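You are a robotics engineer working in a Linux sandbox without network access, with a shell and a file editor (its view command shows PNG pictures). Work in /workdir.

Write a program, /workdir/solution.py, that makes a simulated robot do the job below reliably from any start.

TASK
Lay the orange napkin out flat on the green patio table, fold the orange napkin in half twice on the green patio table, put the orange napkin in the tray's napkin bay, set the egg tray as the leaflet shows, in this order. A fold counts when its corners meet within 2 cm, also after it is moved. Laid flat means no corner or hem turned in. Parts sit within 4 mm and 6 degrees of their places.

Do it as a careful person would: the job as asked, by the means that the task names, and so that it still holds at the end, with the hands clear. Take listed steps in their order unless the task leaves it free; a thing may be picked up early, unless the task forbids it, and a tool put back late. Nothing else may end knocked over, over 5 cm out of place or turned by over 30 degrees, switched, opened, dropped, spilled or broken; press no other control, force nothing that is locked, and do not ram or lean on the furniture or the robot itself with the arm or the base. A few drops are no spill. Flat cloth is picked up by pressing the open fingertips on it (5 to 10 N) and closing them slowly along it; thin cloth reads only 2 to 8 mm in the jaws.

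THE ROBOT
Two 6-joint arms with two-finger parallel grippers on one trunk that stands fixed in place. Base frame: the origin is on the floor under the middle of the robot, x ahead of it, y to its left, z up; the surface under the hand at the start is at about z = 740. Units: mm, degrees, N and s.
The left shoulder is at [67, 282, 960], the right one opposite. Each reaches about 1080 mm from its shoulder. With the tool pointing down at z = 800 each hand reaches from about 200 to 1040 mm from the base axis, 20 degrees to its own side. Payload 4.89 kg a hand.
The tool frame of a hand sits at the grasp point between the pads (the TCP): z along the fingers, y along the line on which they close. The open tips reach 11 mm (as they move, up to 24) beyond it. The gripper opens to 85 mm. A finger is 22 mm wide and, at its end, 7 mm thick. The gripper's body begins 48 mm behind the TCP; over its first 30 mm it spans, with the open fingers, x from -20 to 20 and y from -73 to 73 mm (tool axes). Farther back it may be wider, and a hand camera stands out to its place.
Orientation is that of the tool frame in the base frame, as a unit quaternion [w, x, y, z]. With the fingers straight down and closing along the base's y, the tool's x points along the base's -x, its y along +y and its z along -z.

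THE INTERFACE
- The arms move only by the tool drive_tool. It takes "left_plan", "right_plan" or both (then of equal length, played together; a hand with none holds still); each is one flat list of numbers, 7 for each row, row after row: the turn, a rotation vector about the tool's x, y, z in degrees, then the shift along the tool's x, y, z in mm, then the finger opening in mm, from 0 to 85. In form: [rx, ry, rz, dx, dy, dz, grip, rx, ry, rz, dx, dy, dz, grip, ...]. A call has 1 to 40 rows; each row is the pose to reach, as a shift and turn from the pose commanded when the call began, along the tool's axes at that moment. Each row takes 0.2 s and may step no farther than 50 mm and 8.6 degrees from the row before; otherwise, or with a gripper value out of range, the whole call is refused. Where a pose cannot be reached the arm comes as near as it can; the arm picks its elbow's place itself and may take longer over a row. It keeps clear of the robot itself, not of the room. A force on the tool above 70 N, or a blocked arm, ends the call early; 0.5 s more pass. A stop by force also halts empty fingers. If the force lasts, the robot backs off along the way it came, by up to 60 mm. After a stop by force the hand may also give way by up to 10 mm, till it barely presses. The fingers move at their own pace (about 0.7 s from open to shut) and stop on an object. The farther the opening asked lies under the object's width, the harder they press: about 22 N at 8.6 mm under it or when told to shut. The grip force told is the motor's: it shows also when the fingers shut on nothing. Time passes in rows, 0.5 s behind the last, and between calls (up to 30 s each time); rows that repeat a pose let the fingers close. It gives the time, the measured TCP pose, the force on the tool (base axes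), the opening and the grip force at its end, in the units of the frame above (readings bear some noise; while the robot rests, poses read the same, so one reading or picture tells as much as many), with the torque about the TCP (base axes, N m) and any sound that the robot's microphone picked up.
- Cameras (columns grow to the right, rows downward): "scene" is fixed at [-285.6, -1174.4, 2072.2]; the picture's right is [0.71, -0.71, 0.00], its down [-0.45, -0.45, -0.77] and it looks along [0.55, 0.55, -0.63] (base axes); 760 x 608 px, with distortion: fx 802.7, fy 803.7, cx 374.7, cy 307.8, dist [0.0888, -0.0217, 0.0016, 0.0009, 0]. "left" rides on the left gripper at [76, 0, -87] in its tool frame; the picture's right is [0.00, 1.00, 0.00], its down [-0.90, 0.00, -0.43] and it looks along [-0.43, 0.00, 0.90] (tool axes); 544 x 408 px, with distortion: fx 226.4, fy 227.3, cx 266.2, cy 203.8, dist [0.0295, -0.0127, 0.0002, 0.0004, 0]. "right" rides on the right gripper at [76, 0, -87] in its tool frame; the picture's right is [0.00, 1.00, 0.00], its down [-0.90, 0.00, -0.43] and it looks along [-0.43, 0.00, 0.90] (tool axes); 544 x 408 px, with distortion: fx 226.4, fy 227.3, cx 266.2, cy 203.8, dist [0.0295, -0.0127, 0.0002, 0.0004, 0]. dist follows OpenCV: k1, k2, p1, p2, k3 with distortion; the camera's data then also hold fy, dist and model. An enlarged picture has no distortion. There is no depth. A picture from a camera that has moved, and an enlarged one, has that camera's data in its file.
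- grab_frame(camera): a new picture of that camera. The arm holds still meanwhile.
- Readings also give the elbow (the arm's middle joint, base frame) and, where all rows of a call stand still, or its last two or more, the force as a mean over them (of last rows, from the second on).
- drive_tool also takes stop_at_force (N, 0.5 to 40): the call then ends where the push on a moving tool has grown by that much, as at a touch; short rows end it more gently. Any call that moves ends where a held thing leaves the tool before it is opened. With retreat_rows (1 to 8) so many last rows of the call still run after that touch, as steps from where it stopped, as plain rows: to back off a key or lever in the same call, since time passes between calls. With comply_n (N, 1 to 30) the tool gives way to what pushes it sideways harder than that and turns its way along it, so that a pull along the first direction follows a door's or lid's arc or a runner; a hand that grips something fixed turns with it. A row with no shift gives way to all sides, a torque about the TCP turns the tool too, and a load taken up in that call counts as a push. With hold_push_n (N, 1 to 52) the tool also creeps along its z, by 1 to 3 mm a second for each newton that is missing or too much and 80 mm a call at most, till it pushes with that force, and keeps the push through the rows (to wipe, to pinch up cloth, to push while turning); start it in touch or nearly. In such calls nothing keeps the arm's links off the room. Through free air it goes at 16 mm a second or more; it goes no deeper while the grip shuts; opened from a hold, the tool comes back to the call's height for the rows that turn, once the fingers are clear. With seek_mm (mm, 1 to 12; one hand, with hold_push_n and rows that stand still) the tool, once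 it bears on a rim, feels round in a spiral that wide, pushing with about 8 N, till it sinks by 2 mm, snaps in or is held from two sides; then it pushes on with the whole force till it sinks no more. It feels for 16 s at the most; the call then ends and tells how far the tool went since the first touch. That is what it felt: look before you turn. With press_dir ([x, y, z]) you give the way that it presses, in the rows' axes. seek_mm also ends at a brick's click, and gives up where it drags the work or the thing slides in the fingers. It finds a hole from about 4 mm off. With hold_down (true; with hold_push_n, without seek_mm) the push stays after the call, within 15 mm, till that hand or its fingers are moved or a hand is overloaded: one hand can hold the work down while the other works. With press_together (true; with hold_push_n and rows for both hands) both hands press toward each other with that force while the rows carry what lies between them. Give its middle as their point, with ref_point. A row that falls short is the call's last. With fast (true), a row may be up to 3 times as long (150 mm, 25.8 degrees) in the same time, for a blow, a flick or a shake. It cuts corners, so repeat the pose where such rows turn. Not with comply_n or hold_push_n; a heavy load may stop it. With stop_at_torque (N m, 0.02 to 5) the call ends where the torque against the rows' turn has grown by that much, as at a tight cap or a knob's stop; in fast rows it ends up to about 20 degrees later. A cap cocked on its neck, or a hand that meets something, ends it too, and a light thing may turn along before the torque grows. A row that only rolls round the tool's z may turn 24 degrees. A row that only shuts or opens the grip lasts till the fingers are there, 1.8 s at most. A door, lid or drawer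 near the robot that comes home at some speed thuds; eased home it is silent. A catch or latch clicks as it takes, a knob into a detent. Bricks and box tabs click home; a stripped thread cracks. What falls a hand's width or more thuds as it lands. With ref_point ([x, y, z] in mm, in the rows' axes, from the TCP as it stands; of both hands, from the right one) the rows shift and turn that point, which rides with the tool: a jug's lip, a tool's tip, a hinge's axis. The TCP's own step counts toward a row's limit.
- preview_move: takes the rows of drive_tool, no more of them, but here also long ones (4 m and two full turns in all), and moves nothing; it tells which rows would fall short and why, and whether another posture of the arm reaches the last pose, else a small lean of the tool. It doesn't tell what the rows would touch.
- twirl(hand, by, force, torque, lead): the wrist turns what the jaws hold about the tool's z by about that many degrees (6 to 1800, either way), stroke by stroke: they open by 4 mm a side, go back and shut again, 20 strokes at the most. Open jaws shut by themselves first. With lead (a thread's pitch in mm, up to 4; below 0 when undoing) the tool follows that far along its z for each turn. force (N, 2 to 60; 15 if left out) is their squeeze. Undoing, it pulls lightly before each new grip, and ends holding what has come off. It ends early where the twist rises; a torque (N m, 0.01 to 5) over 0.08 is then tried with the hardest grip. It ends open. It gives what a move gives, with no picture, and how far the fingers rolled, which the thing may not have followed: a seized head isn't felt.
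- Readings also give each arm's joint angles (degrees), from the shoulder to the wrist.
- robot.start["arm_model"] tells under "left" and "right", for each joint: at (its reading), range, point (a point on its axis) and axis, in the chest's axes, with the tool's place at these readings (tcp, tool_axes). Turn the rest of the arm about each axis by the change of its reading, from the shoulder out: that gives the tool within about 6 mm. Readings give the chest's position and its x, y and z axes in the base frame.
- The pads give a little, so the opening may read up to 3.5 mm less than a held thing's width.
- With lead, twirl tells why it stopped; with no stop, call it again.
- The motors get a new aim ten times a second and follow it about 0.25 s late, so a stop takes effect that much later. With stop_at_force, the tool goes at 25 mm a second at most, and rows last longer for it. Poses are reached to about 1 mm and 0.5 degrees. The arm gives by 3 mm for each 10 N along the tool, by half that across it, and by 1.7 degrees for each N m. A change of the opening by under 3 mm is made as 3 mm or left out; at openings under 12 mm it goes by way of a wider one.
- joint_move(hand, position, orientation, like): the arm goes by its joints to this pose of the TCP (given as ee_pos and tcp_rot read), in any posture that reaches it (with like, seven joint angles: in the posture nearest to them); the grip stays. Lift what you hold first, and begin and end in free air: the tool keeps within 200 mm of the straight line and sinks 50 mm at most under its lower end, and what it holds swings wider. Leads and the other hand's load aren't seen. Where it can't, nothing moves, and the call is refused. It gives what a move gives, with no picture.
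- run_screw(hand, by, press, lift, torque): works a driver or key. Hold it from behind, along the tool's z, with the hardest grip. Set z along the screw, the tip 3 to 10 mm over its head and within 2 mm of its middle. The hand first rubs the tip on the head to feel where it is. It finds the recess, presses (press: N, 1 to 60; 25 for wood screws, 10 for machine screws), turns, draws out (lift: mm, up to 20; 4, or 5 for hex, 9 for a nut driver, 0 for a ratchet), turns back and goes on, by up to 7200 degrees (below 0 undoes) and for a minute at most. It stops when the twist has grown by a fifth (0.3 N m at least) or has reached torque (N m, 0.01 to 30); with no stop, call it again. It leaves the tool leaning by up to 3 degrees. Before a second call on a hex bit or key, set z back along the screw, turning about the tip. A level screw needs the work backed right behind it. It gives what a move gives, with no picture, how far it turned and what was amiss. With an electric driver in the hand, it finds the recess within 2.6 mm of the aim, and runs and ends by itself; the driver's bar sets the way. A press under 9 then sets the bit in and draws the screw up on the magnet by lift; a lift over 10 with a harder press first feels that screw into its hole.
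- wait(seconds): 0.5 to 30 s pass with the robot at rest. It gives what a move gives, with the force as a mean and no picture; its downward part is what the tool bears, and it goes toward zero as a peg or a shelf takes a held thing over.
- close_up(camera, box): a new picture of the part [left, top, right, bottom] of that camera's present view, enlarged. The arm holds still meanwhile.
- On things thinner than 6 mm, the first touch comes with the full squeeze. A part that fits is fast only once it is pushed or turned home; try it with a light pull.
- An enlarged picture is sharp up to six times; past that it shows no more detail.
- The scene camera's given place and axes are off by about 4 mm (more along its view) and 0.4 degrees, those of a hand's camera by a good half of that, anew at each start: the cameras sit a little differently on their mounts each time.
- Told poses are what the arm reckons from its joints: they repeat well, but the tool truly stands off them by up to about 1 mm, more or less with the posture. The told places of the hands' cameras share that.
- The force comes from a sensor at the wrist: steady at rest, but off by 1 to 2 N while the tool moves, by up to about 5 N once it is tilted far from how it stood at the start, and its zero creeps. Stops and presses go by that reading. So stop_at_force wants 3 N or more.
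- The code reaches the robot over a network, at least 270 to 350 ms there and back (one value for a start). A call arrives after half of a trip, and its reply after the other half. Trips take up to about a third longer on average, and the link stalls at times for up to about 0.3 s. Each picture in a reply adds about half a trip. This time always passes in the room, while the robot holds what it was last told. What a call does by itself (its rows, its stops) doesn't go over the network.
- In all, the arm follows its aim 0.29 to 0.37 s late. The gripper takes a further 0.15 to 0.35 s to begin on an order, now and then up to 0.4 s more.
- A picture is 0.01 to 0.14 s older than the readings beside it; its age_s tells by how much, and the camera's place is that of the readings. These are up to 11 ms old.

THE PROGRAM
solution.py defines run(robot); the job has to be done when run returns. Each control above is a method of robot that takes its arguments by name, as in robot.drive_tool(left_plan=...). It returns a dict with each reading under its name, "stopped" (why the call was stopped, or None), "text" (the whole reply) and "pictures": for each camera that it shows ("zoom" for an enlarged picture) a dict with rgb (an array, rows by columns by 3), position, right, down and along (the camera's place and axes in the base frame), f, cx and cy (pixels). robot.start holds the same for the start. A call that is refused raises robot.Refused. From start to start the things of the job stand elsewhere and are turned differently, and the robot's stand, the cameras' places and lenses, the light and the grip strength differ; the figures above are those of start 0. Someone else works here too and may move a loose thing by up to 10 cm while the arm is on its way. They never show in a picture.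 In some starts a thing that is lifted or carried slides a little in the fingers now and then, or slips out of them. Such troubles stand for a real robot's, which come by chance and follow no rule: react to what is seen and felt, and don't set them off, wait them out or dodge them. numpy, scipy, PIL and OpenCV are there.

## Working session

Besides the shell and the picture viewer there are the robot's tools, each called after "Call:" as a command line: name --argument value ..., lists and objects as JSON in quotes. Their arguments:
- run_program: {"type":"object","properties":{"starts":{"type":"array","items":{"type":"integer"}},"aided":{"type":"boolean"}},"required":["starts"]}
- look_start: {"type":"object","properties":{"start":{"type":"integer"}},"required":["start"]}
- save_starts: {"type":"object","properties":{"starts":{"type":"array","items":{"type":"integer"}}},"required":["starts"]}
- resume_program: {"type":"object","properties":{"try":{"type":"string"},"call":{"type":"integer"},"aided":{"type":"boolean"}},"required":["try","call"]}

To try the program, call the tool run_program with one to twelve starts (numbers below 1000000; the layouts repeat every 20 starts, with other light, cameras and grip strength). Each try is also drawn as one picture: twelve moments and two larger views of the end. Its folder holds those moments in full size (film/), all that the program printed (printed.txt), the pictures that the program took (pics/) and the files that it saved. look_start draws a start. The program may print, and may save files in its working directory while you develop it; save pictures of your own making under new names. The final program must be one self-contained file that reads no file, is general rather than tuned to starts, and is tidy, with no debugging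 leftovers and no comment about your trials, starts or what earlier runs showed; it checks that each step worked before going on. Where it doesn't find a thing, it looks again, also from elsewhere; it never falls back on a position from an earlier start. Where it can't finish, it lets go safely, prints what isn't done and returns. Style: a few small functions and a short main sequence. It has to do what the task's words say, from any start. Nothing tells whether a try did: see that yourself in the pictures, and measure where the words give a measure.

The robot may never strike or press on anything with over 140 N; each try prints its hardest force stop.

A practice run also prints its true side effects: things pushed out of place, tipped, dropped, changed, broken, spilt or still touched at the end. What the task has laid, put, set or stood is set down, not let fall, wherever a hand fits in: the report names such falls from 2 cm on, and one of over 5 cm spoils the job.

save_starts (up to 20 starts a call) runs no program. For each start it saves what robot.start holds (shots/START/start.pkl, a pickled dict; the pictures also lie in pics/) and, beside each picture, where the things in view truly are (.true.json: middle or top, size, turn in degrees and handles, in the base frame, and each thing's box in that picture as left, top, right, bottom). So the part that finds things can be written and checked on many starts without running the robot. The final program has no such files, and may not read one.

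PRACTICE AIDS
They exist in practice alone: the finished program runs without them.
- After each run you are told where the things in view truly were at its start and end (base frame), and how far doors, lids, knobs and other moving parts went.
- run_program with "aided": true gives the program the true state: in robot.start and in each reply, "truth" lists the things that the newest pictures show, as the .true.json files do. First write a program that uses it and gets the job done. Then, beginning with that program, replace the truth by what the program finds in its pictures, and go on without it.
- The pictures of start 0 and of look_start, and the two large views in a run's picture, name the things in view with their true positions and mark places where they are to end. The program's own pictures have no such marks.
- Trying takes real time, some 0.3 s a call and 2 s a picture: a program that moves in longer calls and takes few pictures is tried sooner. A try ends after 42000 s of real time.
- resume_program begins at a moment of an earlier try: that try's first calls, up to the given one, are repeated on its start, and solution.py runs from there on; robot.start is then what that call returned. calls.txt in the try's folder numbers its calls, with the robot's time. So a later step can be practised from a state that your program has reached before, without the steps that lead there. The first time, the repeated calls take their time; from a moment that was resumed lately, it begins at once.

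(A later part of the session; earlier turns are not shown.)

```bash
cd /workdir && cat src/b_site.py src/c_cloth.py
```

```text
# ---------------------------------------------------------------- the table and the tray

TRAY_HALF, BAY_HALF = np.array([173.0, 112.0]), 103.0
TRAY_RIM_Z, INSERT_Z, TRAY_FLOOR_Z = 766.0, 758.0, 746.0
LOOK_Z = 890.0
COLOURS = {  # the height at which a colour mostly shows, the least width of a part of it, and its test
    "blue": (782, 26, lambda m: m.blue - m.red > 0.25),
    "pale": (776, 24, lambda m: (m.red > 0.08) & (m.red < 0.33) & (m.blue > 0.0) & (m.light > -0.03)),
    "dark": (786, 14, lambda m: (m.red > 0.09) & (m.red < 0.3) & (m.blue > 0.06) & (m.light < -0.08)),
    "ochre": (768, 26, lambda m: (m.red - m.blue > 0.4) & (m.red < 0.6) & (m.blue < -0.12)
              | (m.red > 0.12) & (m.red < 0.4) & (m.blue < -0.02) & (m.light > 0.12) | (m.red > 0.3) & (m.light < -0.9)),
}


class Tray:
    """The tray's middle and axes: the first points from the holes to the bay, the second to the left."""

    def __init__(self, point, turn, offset):
        self.axes = np.array([direction(turn), direction(turn + 90)])
        self.middle = point - np.asarray(offset) @ self.axes
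        self.bay = self.spot((61, 0))

    def spot(self, offset):
        return self.middle + np.asarray(offset) @ self.axes

    def covers(self, xy, margin=0):
        return (np.abs((xy - self.middle) @ self.axes.T) < TRAY_HALF + margin).all(-1)


class Thing:
    """Something small that stands about, as far as an overview tells."""

    def __init__(self, colour, xy):
        self.colour, self.xy, self.floor, self.top = colour, xy, TABLE_Z, TABLE_Z + 57
        self.kind, self.placed, self.likeness = None, False, {}


class Site:
    """What is known of the table: its front edge, the tray, the lane and the spot for the napkin, and the things beside it."""

    def __init__(self, arms):
        self.things = []
        self.tray, self.front = find_tray(arms)
        self.lane = self.tray.middle[1] - 328
        self.spread = np.array([0.88 * self.front + 246, self.lane])

    def survey(self, arms, hand, shift=(0, 0)):
        """Look over one hand's part of the table and note anew what stands there."""
        low, high = np.array([[-20, -640], [520, 230]] if hand == RIGHT else [[-20, -330], [520, 600]]) + [self.front, self.lane]
        target = np.array([self.front + 225, self.lane + (-260 if hand == RIGHT else 160)]) + shift
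        arms.bring(hand, look_pose(arms, hand, at(target, TABLE_Z), 560))
        self.note(arms.picture(hand, box_points((low[0], target[1] - 340), (high[0], target[1] + 340))), low, high)

    def note(self, view, low, high):
        self.things = [thing for thing in self.things if thing.placed]
        self.ground = Map(view, low, high, cell=2.0)
        free = morph(self.ground.table, cv2.MORPH_CLOSE, 5)
        for thing, outline in things_in(view, low, high, self.tray):
            if all(dist(thing.xy, other.xy) > 30 for other in self.things if other.placed):
                self.things.append(thing)
                free |= morph(self.ground.filled(outline), cv2.MORPH_DILATE, 13) & ~self.tray.covers(self.ground.xy)
        self.distance = 2 * cv2.distanceTransform(np.pad(morph(free, cv2.MORPH_CLOSE, 5), 1).astype(np.uint8), cv2.DIST_L2, 5)[1:-1, 1:-1]

    def room(self, xy, but=None):
        """How far a point of the table is from whatever else is there."""
        row, column = np.clip((xy - self.ground.low) / 2, 0, np.array(self.distance.shape) - 1).astype(int)
        return min([self.distance[row, column]] + [dist(xy, thing.xy) - 24 for thing in self.things if thing is not but])

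    def highest(self, xy, but):
        """The top of the highest thing near a point."""
        return max([TRAY_RIM_Z] + [thing.top for thing in self.things if thing is not but and dist(xy, thing.xy) < 95])

    def free_spot(self, thing, near, room, allowed):
        """The allowed spot with so much room that lies nearest to a point; failing that, a tighter one."""
        spots = [xy for xy in self.ground.xy[::7, ::7].reshape(-1, 2) if allowed(xy)]
        if not spots:
            raise Unfinished("there is no room on the table")
        return min(spots, key=lambda xy: dist(xy, near) + 25 * max(0, room - self.room(xy, thing)))


def things_in(view, low, high, tray):
    """The small coloured things that a view shows on the table or in the tray, each with its outline on the table."""
    for colour, (z, least, test) in COLOURS.items():
        plan = Map(view, low, high, z, 1.5)
        over_table, bare = onto(view, at(plan.xy, z), TABLE_Z)[..., 0] > low[0] + 26, plan.table | (plan.red - plan.blue > 0.85) & (colour != "ochre")
        for outline in plan.pieces(morph(test(plan), cv2.MORPH_OPEN, 5), least):
            middle, short, long, _ = box_of(outline)
            if long > 85 or short < least or not low[0] + 32 < middle[0] < high[0] - 42:
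                continue
            inside = plan.filled(outline)
            ring = morph(inside, cv2.MORPH_DILATE, 15) & ~morph(inside, cv2.MORPH_DILATE, 7) & over_table
            if bare[ring].sum() > max(0.45 * ring.sum(), 100) or (tray.covers(middle, -10) and colour != "ochre"):
                thing, hollow = Thing(colour, middle), (plan.light[inside] < -0.7).mean()
                thing.likeness = {"egg": short - 37, "salt": 37 - short, "honey": hollow - 0.05, "lid": 0.05 - hollow}
                yield thing, onto(view, at(outline, z), TABLE_Z)


def tray_in(view):
    """The tray, found by its dark insert, or None."""
    plan = Map(view, (200, -150), (1100, 750), INSERT_Z, 1.5)
    insert = morph((plan.red > 0.28) & (plan.blue > -0.07) & (plan.light < 0.05), cv2.MORPH_OPEN, 3)
    for outline in plan.blobs(morph(insert, cv2.MORPH_CLOSE, 3), 11000):
        middle, short, long, turn = box_of(outline)
        if abs(short - 122) < 22 and abs(long - 206) < 22:
            return Tray(middle, turn % 180 - 90, (-103, 0))
    return None


def find_tray(arms):
    """The tray, from afar and then from near by, and the x of the table's front edge."""
    for target in ((530, 320), (700, 320), (480, 200), (620, 480)):
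        arms.bring(LEFT, look_pose(arms, LEFT, at(target, TABLE_Z), 580))
        tray = tray_in(arms.picture(LEFT))
        if tray:
            arms.go(LEFT, *look_pose(arms, LEFT, at(tray.spot((-130, 0)), TABLE_Z), 360))
            view = arms.picture(LEFT)
            tray = tray_in(view) or tray
            ground = Map(view, tray.middle - [400, 330], tray.middle - [150, 120])
            rows = morph(ground.table, cv2.MORPH_CLOSE, 9).mean(1) > 0.3
            return tray, ground.xy[np.flatnonzero(~rows).max(initial=0), 0, 0] + 4
    raise Unfinished("the tray is not to be seen")


def feel_front(arms, site):
    """Note where exactly the table's front edge is, by a light touch with the side of the shut fingers."""
    def pose(back, height):
        return {RIGHT: by_tip(np.array([site.front - back, site.lane - 100, TABLE_Z + height]), tool(), 0)}
    arms.move({**pose(26, 160), LEFT: park_pose(LEFT)}, pose(26, -14))
    if arms.move(pose(0, -14), step=2, stop_at_force=3):
        log('   front', site.front, arms.position(RIGHT)[0] + 11)
        site.front = arms.position(RIGHT)[0] + 11
    arms.move(pose(26, -14), pose(26, 160), {RIGHT: park_pose(RIGHT)})


def look_down(arms, hand, xy, yaw):
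    """An enlarged picture from straight above a point, or from as nearly above it as the arm reaches."""
    rotation = tool(yaw)
    position = at(xy - rotation.apply(arms.mount[hand]["position"] - arms.mount_error[hand])[:2], LOOK_Z)
    while spare_reach(hand, position) < 12:
        position -= 10 * at(unit((position - arm_base(hand))[:2]), 0)
    arms.bring(hand, (position, rotation, None if arms.holds(hand) else OPEN))
    return arms.picture(hand, box_points(xy - 55, xy + 55, TABLE_Z + 35))


def calibrate(arms, hand, measure):
    """Measure one spot with the hand turned both ways: half the difference is the camera's offset on its mount."""
    first, second = measure(90), measure(-90)
    if first is None or second is None or dist(first, second) > 16:
        return False
    arms.mount_error[hand] += tool(90).inv().apply(at((first - second) / 2, 0))
    return True


# ---------------------------------------------------------------- seeing and holding the napkin

NAPKIN = 315.0
HALF = NAPKIN / 2
PINCHES = {1: (28, 0.0, 7), 2: (29, 1.7, 12), 4: (36, 2.1, 14)}  # layers: bite, drop of the outer fingertip, push
CHECK = NAPKIN / 8
INSET = 16.0
SIGNS = tuple(itertools.product((-1, 1), repeat=2))
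# After each fold: the outline's size, the corners with a hem on top, how blunt each corner may be, how far inside the hem may end.
STAGES = (((318, 318), SIGNS, 11, (-15, 15)),
          ((162, 321), SIGNS[2:], 12, (-15, 14)),
          ((162, 162), SIGNS[2:3], 14, (-12, 14)),
          ((162, 162), SIGNS[:1], 14, (-12, 14)))


def cloth_in(plan, site):
    """Where a map shows the napkin. Its paler hem counts only where it can't be the tray's wood or the floor."""
    orange = morph((plan.red > 0.55) & (plan.red - plan.blue > 0.85) & plan.seen, cv2.MORPH_OPEN, 5)
    hem = (plan.red - plan.blue > 0.42) & morph(orange, cv2.MORPH_DILATE, 25) & ~site.tray.covers(plan.xy, 6) & (plan.xy[..., 0] > site.front + 4)
    return morph(morph(orange | hem, cv2.MORPH_CLOSE, 11), cv2.MORPH_ERODE, 3) & plan.seen


def napkin_in(plan, site):
    """The napkin on a map, or None."""
    outlines = plan.blobs(cloth_in(plan, site), 6000)
    if not outlines:
        return None
    outline = max(outlines, key=area)
    return Sheet(plan, outline if cv2.contourArea(outline.astype(np.float32), True) > 0 else outline[::-1])


def aligned(plan, front):
    """The map, shifted so that it shows the table's front edge where that was felt."""
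    rows = np.abs(plan.xy[:, 0, 0] - front) < 14
    green = plan.table[rows].sum(1) - plan.table[rows][0].sum()
    if green[-1] > 100:
        shift = front - plan.xy[rows, 0, 0][-1] - 0.5 + np.clip(green / green[-1], 0, 1).sum()
        plan.low[0] += shift
        plan.xy[..., 0] += shift
    return plan


def see_napkin(arms, site):
    """The napkin from above. The right hand looks while the left one holds the napkin."""
    low, high = np.array([site.front - 60, site.lane - 260]), np.array([site.front + 450, site.lane + 220])
    busy = arms.holds(LEFT)
    for hand, height, wider in ((RIGHT, 520, 0), (RIGHT, 600, 150)) if busy else ((LEFT, 520, 0), (RIGHT, 560, 150), (LEFT, 600, 300)):
        pose = look_pose(arms, hand, at((low + high) / 2 - [40 * busy, 70 * busy], TABLE_Z), height)
        arms.move({hand: pose}) if busy else arms.bring(hand, pose)
        view = arms.picture(hand, box_points(low - wider, high + wider))
        sheet = napkin_in(aligned(Map(view, low - [35, 70 + wider], high + [70, 110 + wider]), site.front), site)
        if sheet:
            return sheet
    raise Unfinished("the napkin is not to be seen")


def turning(points):
    edges = np.roll(points, -1, 0) - points
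    angles = np.degrees(np.arctan2(edges[:, 1], edges[:, 0]))
    return wrapped(angles - np.roll(angles, 1))


class Corner:
    """A corner of an outline: its point, and the directions and lengths of the edges that leave it."""

    def __init__(self, points, i):
        self.point = points[i]
        ends = [points[i - 1], points[(i + 1) % len(points)]]
        self.edges = [unit(end - self.point) for end in ends]
        self.lengths = [dist(end, self.point) for end in ends]
        self.angle = 180 - turning(points)[i]
        self.out = unit(self.normal(0) + self.normal(1))
        self.square = math.exp(-((self.angle - 90) / 18) ** 2) * min(1, min(self.lengths) / 60)

    def normal(self, k):
        """The outward normal of edge k."""
        return across(self.edges[k]) * (-1 if k else 1)

    def on_edge(self, k, distance):
        return self.point + distance * self.edges[k], self.normal(k)


def corners_of(outline):
    """The outline's outward corners, without those at which it hardly bends."""
    points = cv2.approxPolyDP(outline.astype(np.float32), 4.0, True)[:, 0].astype(float)
    while len(points) > 4 and np.abs(turning(points)).min() < 20:
        points = np.delete(points, np.abs(turning(points)).argmin(), 0)
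    return [corner for corner in (Corner(points, i) for i in range(len(points))) if corner.angle < 165]


class Sheet:
    """The napkin's anticlockwise outline on a map, taken as a rectangle with axes, sizes and corners, keyed by their signs."""

    def __init__(self, plan, outline):
        ahead = direction((box_of(outline)[3] + 45) % 90 - 45)
        self.plan, self.outline, self.axes = plan, outline, np.array([ahead, across(ahead)])
        local = outline @ self.axes.T
        low, high = local.min(0), local.max(0)
        self.size, self.middle, self.area = high - low, (low + high) / 2 @ self.axes, area(outline)
        hull = cv2.convexHull(outline.astype(np.float32))
        self.dent, self.dent_at = max((cv2.pointPolygonTest(hull, tuple(point), True), tuple(point)) for point in outline[::4])
        self.corners, self.blunt, self.gap = {}, {}, 0.0
        for signs in SIGNS:
            gaps = np.linalg.norm(local - np.where(np.array(signs) > 0, high, low), axis=1)
            corner = (local[gaps < gaps.min() + 35] * signs).max(0) * signs
            self.corners[signs] = corner @ self.axes
            self.gap = max(self.gap, gaps.min())
            self.blunt[signs] = np.linalg.norm(local - corner, axis=1).min()
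        log('   sheet', rnd(self.size), 'area', round(self.area / NAPKIN ** 2, 3), 'gap', round(self.gap), 'blunt', rnd([*self.blunt.values()]), 'turn', round(heading(ahead)), [rnd(c) for c in self.corners.values()])

    def measures(self, size, within):
        """Whether it is a whole rectangle of this size."""
        off = max(*np.abs(self.size - size), self.gap / 2, 0.75 * max(self.blunt.values()))
        return off < within and self.area > np.prod(np.array(size) - 0.7 * within)

    def checks(self, signs, corner=None):
        """How far inside a corner the top layer ends along each axis, going by its checks, and how regular these are."""
        steps = np.arange(20.0, 99.0)
        xy = (self.corners[signs] if corner is None else corner) - np.stack(np.meshgrid(steps, steps, indexing="ij"), -1) * signs @ self.axes
        red = cv2.remap(self.plan.red, ((xy - self.plan.low) / self.plan.cell)[..., ::-1].astype(np.float32), None, cv2.INTER_LINEAR)
        pale = np.clip(np.median(red) - red, 0, 0.3)
        pale = (pale - pale.mean()) / max(pale.std(), 1e-3)
        waves = [max(((lines * np.exp(2j * np.pi * (steps[:, None] - slant * steps) / CHECK)).mean()
                      for slant in np.linspace(-0.2, 0.2, 21)), key=abs) for lines in (pale, pale.T)]
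        return np.angle(waves) / (2 * np.pi) * CHECK, np.abs(waves).min()

    def side(self, sign):
        """The near and the far end of the top layer's left or right side, as they would lie if they were quite flat."""
        far = self.corners[1, sign] - self.checks((1, sign))[0] * (1, sign) @ self.axes
        near = far - NAPKIN * self.axes[0]
        return near - self.checks((-1, sign), near)[0] * (-1, sign) @ self.axes, far

    def neat(self, folds, slack=0):
        """Whether it lies smooth after so many folds, with nothing turned in and the top layer's corners on the others."""
        size, tops, bluntest, (least, most) = STAGES[folds]
        checks = {signs: self.checks(signs) for signs in self.corners}
        short = (np.array([checks[signs][0] for signs in tops]) - least) % CHECK + least
        log('   neat', folds, 'dent', round(self.dent), 'short', rnd(short), 'sc', rnd([100 * c[1] for c in checks.values()]))
        faults = (np.abs(self.size - size).max() - 8, (self.size - short.min(0) - size).max() - 13,
                  self.dent - 10 - 2 * folds, max(self.blunt.values()) - bluntest, short.max() - most, -short.min() - 10)
        return max(faults) < slack and min(regular for _, regular in checks.values()) > 0.26

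    def spot(self, signs, axis, inset=INSET):
        """A point near a corner, on the edge that faces along an axis, and that edge's outward normal."""
        return self.corners[signs] - inset * signs[1 - axis] * self.axes[1 - axis], signs[axis] * self.axes[axis]

    def tip(self, signs):
        """A corner's tip and the direction in which it points."""
        out = unit(np.array(signs) @ self.axes)
        return self.corners[signs] - 5 * out, out


def pinning(grip, bite, drop, width, height):
    """The pose with the inner fingertip a bite inside the grip's edge, and the outer one lower than it by the drop."""
    point, normal, yaw = grip
    slope = drop / (max(width, 8) + 7)
    tip = at(point - (bite - width / 2) * normal, TABLE_Z + height + abs(slope) * (width / 2 + 7))
    return by_tip(tip, leaning(yaw, -math.degrees(slope) * normal), width, width)


def touch_down(arms, hands, pose):
    """Lower the hands through pose(hand, height) till each touches. Gives the heights."""
    if len(hands) > 1:
        arms.move({h: pose(h, 8) for h in hands}, step=5, stop_at_force=5)
    for hand in hands:
        arms.go(hand, *pose(hand, -6), step=4, stop_at_force=3.5)
    return {h: arms.position(h)[2] - pose(h, 0)[0][2] for h in hands}


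def pinch(arms, grips, layers=1, deeper=0):
    """For {hand: (point on the edge, outward normal, yaw)}: pin the cloth with one fingertip and draw the other up to it.
    On several layers the tool is leant till both fingers bear alike: the outer one then catches the lowest layer."""
    bite, drop, push = np.add(PINCHES[layers], (deeper, 0, 0)).tolist()
    opening = bite + 8

    def pose(hand, height, width=opening):
        return pinning(grips[hand], bite, drop, width, height)
    idle = {h: park_pose(h) for h in HANDS if not arms.holds(h)}
    arms.move(*({**idle, **{h: pose(h, height) for h in grips}} for height in (130, 36)), rest=3 * (layers > 1))
    unloaded = {h: arms.load(h) for h in grips}
    floor = touch_down(arms, grips, pose)
    if max(floor.values()) > 16:
        return False
    for hand in [*grips] * 5 if layers > 1 else ():
        arms.play({hand: [pose(hand, floor[hand])] * 6}, hold_push_n=push)
        (force, torque), normal = arms.load(hand) - unloaded[hand], at(grips[hand][1], 0)
        outward = (torque @ np.cross(normal, UP) - 22 * force @ normal) / max(force[2], 3)
        log('   level', round(drop, 2), round(outward), rnd(force, 1))
        if -6 < outward < 13:
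            break
        drop += np.clip((4 - outward) / 40, -0.7, 0.7)
        floor[hand] = arms.position(hand)[2] - pose(hand, 0)[0][2]
    widths = [*np.linspace(opening, 0, 9 if layers == 1 else 13)[1:], 0]
    arms.play({h: [pose(h, floor[h], w) for w in widths] for h in grips}, hold_push_n=push)
    arms.move({h: (arms.position(h) + 1.5 * UP, None, None) for h in grips}, rest=2)
    return all(map(arms.holds, grips))


def stroke(arms, spots, span=54):
    """For {hand: (point on the edge, outward normal)}: pin the cloth with one fingertip and sweep the other out to that edge.
    What is turned up lies down, and no layer is dragged along."""
    def pose(hand, height, width=14):
        return pinning((*spots[hand], closing_yaw(spots[hand][1], -75 * SIDE[hand])), span, -1.0, width, height)
    arms.move({**{h: park_pose(h) for h in HANDS}, **{h: pose(h, 130) for h in spots}}, {h: pose(h, 30) for h in spots})
    floor = touch_down(arms, spots, pose)
    widths = [14, 14, *range(14, span - 3, 4), span - 3, span - 3]
    arms.play({h: [pose(h, floor[h], w) for w in widths] for h in spots}, hold_push_n=6)
    arms.move({h: (arms.position(h) + 130 * UP, None, None) for h in spots})


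def let_go(arms, site):
    """Free the hands. What still hangs from them is first laid down on the table."""
    def release(hands):
        if hands:
            low = {h: (at(arms.position(h), min(arms.position(h)[2], TABLE_Z + 80)) if arms.holds(h) else None, None, None) for h in hands}
            high = {h: (at(arms.position(h), max(arms.position(h)[2], LOOK_Z)), None, None) for h in hands}
            arms.move(low, {h: (None, None, 40) for h in hands}, high, step=30)
            arms.move({h: park_pose(h) for h in hands})
    hanging = [h for h in HANDS if arms.holds(h) and arms.position(h)[2] > TABLE_Z + 170]
    release([h for h in HANDS if h not in hanging and arms.grip[h] < 50])
    if hanging:
        arms.move(*({h: (np.array([site.front + x, site.lane + 130 * SIDE[h] * (len(hanging) - 1), z]), None, None) for h in hanging}
                    for x, z in ((110, 1130), (130, 1000), (270, TABLE_Z + 50))), step=30)
    release(hanging)


# ---------------------------------------------------------------- laying the napkin flat

def take_corner(arms, site, outline, hint, missed):
    """With the left hand, pinch the tip of the napkin that looks most like one of its own corners. Notes a miss."""
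    def handy(corner):
        free = not site.tray.covers(corner.point, 30) or np.abs(site.tray.axes @ (corner.point - site.tray.bay)).max() < BAY_HALF - 15
        return free and spare_reach(LEFT, at(corner.point, 880)) > 5 and corner.point[0] > site.front + 5

    def merit(corner):
        near = 0 if hint is None else 1.5 * math.exp(-dist(corner.point, hint) / 30)
        tried = sum(dist(corner.point, point) < 25 for point in missed)
        return corner.square + near - 0.6 * tried + (180 - corner.angle + dist(corner.point, outline.mean(0))) / 300
    corner = max(filter(handy, corners_of(outline)), key=merit, default=None)
    point, out = (corner.point, corner.out) if corner else (outline.mean(0) + [0, 14], direction(90))
    taken = pinch(arms, {LEFT: (point, out, closing_yaw(out, 0))}, deeper=min(12 * len(missed), 24))
    missed.append(point)
    return taken


def tail_of(outline):
    """The outline's corner farthest to the right. Where its tip is curled, the corner that its flanks would form."""
    corner = min(corners_of(outline), key=lambda c: c.point[1])
    tip = outline[outline[:, 1] < outline[:, 1].min() + 8].mean(0)
    ring = np.roll(outline, -np.linalg.norm(outline - tip, axis=1).argmin(), 0)
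    (a, b), (c, d) = ([side[np.argmax(np.linalg.norm(side - ring[0], axis=1) > r)] for r in (40, 85)] for side in (ring[::-1], ring))
    onward = np.linalg.lstsq(np.array([a - b, d - c]).T, c - a, rcond=None)[0][0]
    return corner if corner.angle < 120 else Corner(np.array([b, a + np.clip(onward, 0, 1.2) * (a - b), d]), 1)


def lay_tail(arms, site, yaw, short=False):
    """Hang the napkin from the left hand and draw it out to the left, so that its farthest corner trails. Gives that corner."""
    def pose(out, height, lean):
        return {LEFT: by_tip(np.array([site.front + 125, site.lane + out, TABLE_Z + height]), tool(yaw, lean, -90))}
    lift = 250 if site.tray.covers(arms.position(LEFT)[:2]) and arms.position(LEFT)[2] < LOOK_Z else 60
    arms.move({LEFT: (arms.position(LEFT) + lift * UP, None, None), RIGHT: park_pose(RIGHT)}, pose(20, 400, 35), pose(-20, 500, 50), step=35)
    arms.move(pose(-170, 500, 55), step=25, rest=4)
    path = ((-150, 330, 55), (0, 170, 45), (140, 60, 35)) if short else ((-150, 460, 55), (110, 290, 45), (330, 120, 35))
    arms.move(*(pose(*stop) for stop in path), step=25)
    return tail_of(see_napkin(arms, site).outline) if arms.holds(LEFT) else None


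def lay_across(arms, site, rotations, span, beyond):
    """Hang the napkin between both hands, draw it taut and drag it over the table's front edge to so far beyond its spot."""
    def poses(x, z, width):
        points = {h: np.array([x, site.lane + SIDE[h] * width / 2, z]) for h in HANDS}
        rise = next(r for r in range(0, 400, 10) if all(spare_reach(h, points[h] + r * UP, rotations[h]) < CRAMPED - 40 for h in HANDS))
        return {h: (points[h] + rise * UP, rotations[h], None) for h in HANDS}
    front, end = site.front, site.spread[0] + beyond
    arms.move({h: (arms.position(h) + 60 * UP, None, None) for h in HANDS}, poses(front + 110, 1090, span - 25), step=35)
    if not all(map(arms.holds, HANDS)):
        return False
    taut = arms.move(poses(front + 110, 1090, span + 14), step=4, stop_at_force=3)
    span = dist(arms.position(LEFT), arms.position(RIGHT)) - (6 if taut else 10)
    path = ((front - 45, 1085), (front - 45, 960), (front + 20, 840), (front + 90, 815), (end - 60, 800), (end, TABLE_Z + 32))
    return all(map(arms.holds, HANDS)) and not arms.move(*(poses(x, z, span) for x, z in path), step=28) and all(map(arms.holds, HANDS))


def slide_off(arms, hands):
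    """Open the hands that hold the far hem low over the table and draw them on, so that the hem falls flat."""
    path = ((0, 0, 0), (30, 0, 6), (36, 25 if len(hands) == 1 else 0, 100))
    arms.move(*({h: (arms.position(h) + shift, None, 30) for h in hands} for shift in path), step=30)


def spread_from_corner(arms, site):
    """With one corner in the left hand, find its neighbour and lay the napkin out by the two. Gives a corner that it saw."""
    for yaw in (0, -125):
        tail = lay_tail(arms, site, yaw)
        if tail is None:
            return None
        log('   tail', rnd(tail.point), round(tail.angle), rnd(tail.lengths), round(dist(tail.point, arms.position(LEFT))))
        length = dist(tail.point, arms.position(LEFT))
        if length < 260:
            tail = lay_tail(arms, site, yaw, short=True)
            return tail and tail.point
        if abs(tail.angle - 90) < 30 or length < 310:
            break
    if abs(tail.angle - 90) > 30 or length < 335:
        return tail.point
    far = int(tail.edges[1][0] > tail.edges[0][0])
    point, normal = tail.on_edge(far, min(75, tail.lengths[far] - 5))
    helper = closing_yaw(normal, 0)
    if not pinch(arms, {RIGHT: (point, normal, helper)}):
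        return tail.point
    if not lay_across(arms, site, {LEFT: tool(yaw, 30, -90), RIGHT: tool(helper, 20, 90)}, 350, 90):
        return None
    slide_off(arms, [RIGHT])
    corner = min(corners_of(see_napkin(arms, site).outline), key=lambda c: c.point[0])
    log('   neighbour', rnd(corner.point), round(corner.angle), rnd(corner.lengths), round(dist(corner.point, arms.position(LEFT))))
    point, normal = corner.on_edge(int(corner.edges[1][1] > corner.edges[0][1]), INSET)
    if not pinch(arms, {RIGHT: (point, normal, closing_yaw(normal, 45))}):
        return corner.point
    if lay_across(arms, site, {LEFT: tool(-90 if yaw else 90, 30, -90), RIGHT: tool(90)}, 272, 130):
        slide_off(arms, HANDS)
    return None


def near_hem(sheet):
    """The left and the right end of the napkin's near hem if that shows whole, or None."""
    if sheet.measures((NAPKIN - 10, NAPKIN), 32):
        return [sheet.corners[-1, side] + max(0, 1.4 * sheet.blunt[-1, side] - INSET) * sheet.axes[0] for side in (1, -1)]
    near = sorted(corners_of(sheet.outline), key=lambda c: c.point[0])[:2]
    if abs(dist(near[0].point, near[1].point) - NAPKIN) < 14 and min(c.square for c in near) > 0.6:
        return sorted((c.point for c in near), key=lambda point: -point[1])
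    return None


def spread_by_hem(arms, site, left, right):
    """Lay the napkin out by the ends of its near hem. That turns it over, and what was tucked under comes on top."""
    along = unit(left - right)
    grips = {h: (end - SIDE[h] * INSET * along, across(along), closing_yaw(across(along), -90 * SIDE[h]))
             for h, end in ((LEFT, left), (RIGHT, right))}
    if pinch(arms, grips) and lay_across(arms, site, {h: tool(-90 * SIDE[h]) for h in HANDS}, 282, 130):
        slide_off(arms, HANDS)


def smooth(arms, site, sheet):
    """Stroke turned-in side hems and the far hem outward, then what is still blunt or curled. Gives the sheet as it then lies."""
    (ahead, left), lack = sheet.axes, NAPKIN + 3 - sheet.size[1]
    for inset in (NAPKIN - 35, HALF, 20) if lack > 11 else ():
        stroke(arms, {h: (sheet.spot((-1, SIDE[h]), 1, inset)[0] + lack * SIDE[h] * left, SIDE[h] * left) for h in HANDS}, 80)
    stroke(arms, {h: (sheet.spot((-1, SIDE[h]), 0, 13)[0] + NAPKIN * ahead, ahead) for h in HANDS})
    sheet = see_napkin(arms, site)
    spots = [(*sheet.tip(signs), gap) for signs, gap in sheet.blunt.items() if gap > 8]
    if sheet.dent > 7:
        outward = max((*sheet.axes, *-sheet.axes), key=lambda axis: axis @ (sheet.dent_at - sheet.middle))
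        spots.append((sheet.dent_at + (sheet.dent + 3) * outward, outward, sheet.dent))
    for point, normal, gap in spots:
        stroke(arms, {LEFT if point[1] > site.lane else RIGHT: (point, normal)}, int(np.clip(2 * gap + 28, 60, 86)))
    return see_napkin(arms, site) if spots else sheet


def unfold(arms, site, sheet, signs):
    """Pinch up the top layer alone near its corner and spread the napkin from there. Gives a corner that it saw."""
    point, out = sheet.tip(signs)
    inside = 12 + np.clip(sheet.checks(signs)[0].max(), 0, 15)
    return spread_from_corner(arms, site) if pinch(arms, {LEFT: (point - inside * out, out, closing_yaw(out, 0))}) else None


def flatten(arms, site, hint=None):
    """Lay the napkin out flat in its lane, beginning at a corner near the hint. Gives the sheet."""
    missed, turned, smoothed = [], 0, 0
    for _ in range(24):
        let_go(arms, site)
        sheet = see_napkin(arms, site)
        if sheet.measures((NAPKIN - 10, NAPKIN), 28) and dist(sheet.middle, site.spread) < 32:
            sheet, smoothed = smooth(arms, site, sheet), smoothed + 1
            if sheet.neat(0, smoothed // 2):
                return sheet
        hem = near_hem(sheet)
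        turned = turned + 1 if hem and turned < 3 else 0
        if turned:
            spread_by_hem(arms, site, *hem)
        elif take_corner(arms, site, sheet.outline, hint, missed):
            hint = spread_from_corner(arms, site)
            if arms.holds(LEFT) or arms.grip[LEFT]:
                missed.clear()
    raise Unfinished("the napkin does not lie flat")
```

```bash
cd /workdir && cat src/d_fold.py src/f_main.py
```

```text
# ---------------------------------------------------------------- folding the napkin

SLACKS = (0, 0, 0.5, 1, 2, 3, 5, 8)  # by how much each attempt may miss a neat fold
OVERHANG = 17.0  # a hem that is slid farther out over the table's edge droops too much
MARGIN = 1.5  # how far before that edge the fingertips close
ROLL = (1, 4)  # how far each fold's upper half creeps on as it is let go
SLANT = 35.0


def slide(arms, spots, pivot, turn, place):
    """Press on the napkin at {hand: (point, yaw)} and slide a pivot of it to a place while turning it."""
    def pose(hand, height, share=0.0):
        point, yaw = spots[hand]
        radius = dist(point, pivot) * direction(heading(point - pivot) + share * turn)
        return by_tip(at(pivot + share * (place - pivot) + radius, TABLE_Z + height), tool(yaw + share * turn), 56, 56)
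    arms.move(*({h: pose(h, height) if h in spots else park_pose(h) for h in HANDS} for height in (130, 30)))
    floor = touch_down(arms, spots, pose)
    shares = np.linspace(0, 1, min(37, 2 + int(max(abs(turn) / 3.5, dist(place, pivot) / 8))))
    arms.play({h: [pose(h, floor[h], share) for share in (0, 0, *shares, 1)] for h in spots}, hold_push_n=5)
    arms.move({h: (arms.position(h) + 100 * UP, None, None) for h in spots})


def slide_out(arms, site, sheet, turn, skew=0.0):
    """Turn the sheet by so much from square and slide it till it stands out over the table's edge. Gives it as it then lies."""
    (ahead, left), (long, wide), middle, radius = sheet.axes, sheet.size > 1.5 * HALF, sheet.middle, HALF
    if long:
        middle = middle + ((sheet.side(1)[0] + sheet.side(-1)[0]) / 2 + HALF * ahead - middle) @ ahead * ahead
        spots = {h: (middle + (106 * (SIDE[h] * left - ahead) if wide else 102 * SIDE[h] * ahead - 10 * left), 0) for h in HANDS}
    elif wide:
        spots = {h: (middle + 10 * ahead + 110 * SIDE[h] * left, 90) for h in HANDS}
    else:
        spots, radius = {LEFT: (middle, -turn / 2)}, 97
    place = np.array([site.front - OVERHANG + radius - skew / 2 * long, site.lane - np.clip(site.lane, -15, 55)])
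    slide(arms, spots, middle, turn - heading(ahead), place)
    return see_napkin(arms, site)


def take_overhang(arms, grips, overhang):
    """For {hand: (point, rotation)}: bring the lower finger up under the cloth that stands over the table's edge, and close.
    A hem that is wedged crosswise is drawn straight. Gives by how far each hand drew back for that."""
    def pose(hand, back, height, opening):
        point, rotation = grips[hand]
        width, closing, along = rotation.apply(np.eye(3))
        tip = at(point - [back + 11 * abs(width[0]), 0], TABLE_Z + height) - drawn[hand] * along
        return by_tip(tip + opening / 2 * np.sign(closing[2]) * closing, rotation, opening, opening)
    drawn, path = dict.fromkeys(grips, 0), ((-20, 120), (overhang + 20, 16), (overhang - 12, -30), (0, overhang - 40), (0, -8), (4, 2))
    arms.move(*({h: pose(h, *stop, OPEN) if h in grips else park_pose(h) for h in HANDS} for stop in path[:3]))
    arms.move(*({h: pose(h, *stop, OPEN) for h in grips} for stop in path[3:]), step=10)
    narrow = {h: [pose(h, *path[-1], opening) for opening in (*np.linspace(OPEN, 14, 7)[1:], 14, 14)] for h in grips}
    arms.play({h: rows + [(*rows[-1][:2], 0)] * 5 for h, rows in narrow.items()})
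    for hand in [*grips] * 2:
        if arms.width(hand) > 5.8:
            drawn[hand] += 4
            position, rotation, _ = pose(hand, *path[-1], 14)
            arms.play({hand: [(arms.position(hand), rotation, 15)] * 3 + [(position, rotation, 15)] * 3 + [(position, rotation, 0)] * 5})
    return drawn


def slip_off(arms, hands):
    """Open the leaning hands without lowering their lower fingers, and draw them up and off the cloth along their pads."""
    def path(hand):
        closing = arms.rotation(hand).apply([0, 1, 0])
        opened = arms.position(hand) + 10 * np.sign(closing[2]) * closing
        return [opened] * 4 + [opened + 34 * unit(UP - closing[2] * closing) + height * UP for height in (-5, 35, 85)]
    paths = {h: path(h) for h in hands}
    arms.move({h: (paths[h][0], None, 32) for h in hands}, rest=3)
    arms.move(*({h: (paths[h][k], None, None) for h in hands} for k in range(3, 7)), step=20)


class Fold:
    """The bringing of a sheet's near edge, which stands out over the table's edge, onto its far edge."""

    def __init__(self, site, sheet, second, skew):
        self.second, self.starts, self.ends, self.ready = second, {}, {}, True
        self.swerve = np.clip(sheet.middle[1] / (15 if second else 5), -12, 14)
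        for hand in HANDS:
            near, far = (end - 28 * SIDE[hand] * sheet.axes[1] for end in sheet.side(SIDE[hand]))
            bite = site.front - MARGIN - near[0]
            self.ready &= abs(bite - skew / 2 + MARGIN - OVERHANG) < 4.5
            self.starts[hand], self.ends[hand] = near + bite * sheet.axes[0], far + (skew - bite - ROLL[second]) * sheet.axes[0]
            log('   fold', hand, rnd(near), rnd(far), round(bite))

    def rotation(self, hand, lean):
        """The pads stay parallel to the hem. On the short edge the wrists part, and the cameras face outward."""
        splay, yaw = (15, -90) if self.second else (0, 90)
        return Rotation.from_euler("xy", [self.swerve - splay * SIDE[hand], -lean], degrees=True) * tool(yaw * SIDE[hand])

    def pose(self, hand, degrees, lean):
        """A hand's pose so far along the arc, its fingers swinging round with the cloth till they lean back by so much."""
        start, end, (cos, sin) = self.starts[hand], self.ends[hand], direction(degrees)
        height = 8 + (9 + 2 * self.second) * degrees / 180 + 0.22 * dist(start, end) * (1 - abs(cos) + sin)
        tip = at((start + end) / 2 + cos * (start - end) / 2, TABLE_Z + height)
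        return by_tip(tip, self.rotation(hand, np.interp(degrees, (30, 150), (SLANT, -lean))))

    def make(self, arms):
        drawn = take_overhang(arms, {h: (self.starts[h], self.rotation(h, SLANT)) for h in HANDS}, OVERHANG)
        if all(map(arms.holds, HANDS)):
            self.ends = {h: self.ends[h] + [drawn[h], 0] for h in HANDS}
            lean = next((lean for lean in (42, 34, 26, 20) if min(spare_reach(h, *self.pose(h, 180, lean)[:2]) for h in HANDS) > 45), 14)
            arms.move(*({h: self.pose(h, degrees, lean) for h in HANDS} for degrees in range(15, 181, 15)), step=20)
        slip_off(arms, HANDS)


def try_fold(arms, site, sheet, second):
    """Make a fold, again if the sheet is left as it lay. Gives the sheet as it then lies."""
    skew = np.clip(sheet.checks((1, 1))[0][1] - sheet.checks((1, -1))[0][1], -10, 10) * second
    sheet = slide_out(arms, site, sheet, -90 * second, skew)
    for _ in range(4):
        if not sheet.measures((NAPKIN, HALF if second else NAPKIN), 30):
            break
        fold = Fold(site, sheet, second, skew)
        if fold.ready:
            fold.make(arms)
            let_go(arms, site)
        sheet = see_napkin(arms, site) if fold.ready else slide_out(arms, site, sheet, 0, skew)
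    return sheet


def carry_to_bay(arms, site, sheet):
    """Take all layers at the overhanging open corner, lift the napkin and lay it down in the bay, its closed corner first."""
    def pose(end, course, ahead, height):
        return {LEFT: by_tip(at(end + ahead * direction(course), height), tool(course - 90, SLANT, course))}
    corner = min(sheet.corners.values(), key=lambda point: point[0])
    course = heading(sheet.middle - corner)
    start = corner + (site.front - MARGIN - corner[0]) * direction(course)
    take_overhang(arms, {LEFT: (start, tool(course - 90, SLANT, course))}, 30)
    if arms.holds(LEFT):
        lift = [pose(start, course, ahead, TABLE_Z + height) for ahead, height in ((10, 50), (50, 130), (120, 250))]
        course = heading(site.tray.axes.sum(0))
        end = site.tray.bay - (dist(start, sheet.middle) - 5) * direction(course)
        lay = ((140, 200), (100, 150), (52, 90), (20, 45), (0, 17))
        if not arms.move(*lift, pose(end, course, 140, TRAY_FLOOR_Z + 245), step=25, rest=3):
            arms.move(*(pose(end, course, ahead, TRAY_FLOOR_Z + height) for ahead, height in lay), step=16)
    slip_off(arms, [LEFT])


def see_bay(arms, site):
    """The sheet as it shows from above the bay, or from above its lane if it isn't there. Notes anew where the tray is."""
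    low, high = site.tray.bay - 250, site.tray.bay + 150
    arms.bring(LEFT, look_pose(arms, LEFT, at(site.tray.bay - [25, 0], TRAY_FLOOR_Z), 420))
    view = arms.picture(LEFT, box_points(low, high))
    site.tray = tray_in(view) or site.tray
    sheet = napkin_in(Map(view, low, high, TRAY_FLOOR_Z + 2), site)
    return sheet if sheet and (sheet.outline > low + 4).all() else see_napkin(arms, site)


def in_bay(site, sheet):
    return np.abs((sheet.outline - site.tray.bay) @ site.tray.axes.T).max() < BAY_HALF + 3


def try_bay(arms, site, sheet):
    """Put the folded napkin into the bay, again if it is left as it lay. Gives the sheet as it then lies."""
    sheet = slide_out(arms, site, sheet, -135)
    for _ in range(3):
        carry_to_bay(arms, site, sheet)
        let_go(arms, site)
        sheet = see_bay(arms, site)
        if sheet.outline[:, 0].min() > site.front - 25 or not sheet.measures((HALF, HALF), 16):
            break
    return sheet


def stow_napkin(arms, site):
    """Lay the napkin flat, fold it twice and put it into the bay. Where a step turns out badly, unfold it and begin anew."""
    hint = None
    for slack in SLACKS:
        sheet, stage = try_fold(arms, site, flatten(arms, site, hint), False), 1
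        if sheet.neat(1, slack):
            sheet, stage = try_fold(arms, site, sheet, True), 2
        if stage == 2 and sheet.neat(2, slack):
            sheet, stage = try_bay(arms, site, sheet), 3
        if stage == 3 and sheet.neat(3, slack + 2) and in_bay(site, sheet):
            return
        hint = unfold(arms, site, sheet, STAGES[stage][1][0]) if slack < SLACKS[-1] and sheet.area < 0.6 * NAPKIN ** 2 else None
    raise Unfinished("the napkin is not folded and in its bay")


# ---------------------------------------------------------------- the job

def leave(arms, site):
    """Set down whatever is still held and take the hands away."""
    for hand in HANDS:
        if arms.holds(hand) and arms.width(hand) > 10:
            arms.go(hand, at(arms.position(hand), TABLE_Z + 20), step=4, stop_at_force=3)
            withdraw(arms, hand, arms.width(hand) + 15)
    if site:
        let_go(arms, site)
    arms.move({h: park_pose(h) for h in HANDS})


def run(robot):
    arms, site = Arms(robot), None
    try:
        site = Site(arms)
        calibrate_left(arms, site)
        clear_lane(arms, site)
        feel_front(arms, site)
        stow_napkin(arms, site)
        set_tray(arms, site)
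    except (Unfinished, robot.Refused) as trouble:
        print("Not finished:", trouble)
    leave(arms, site)
```

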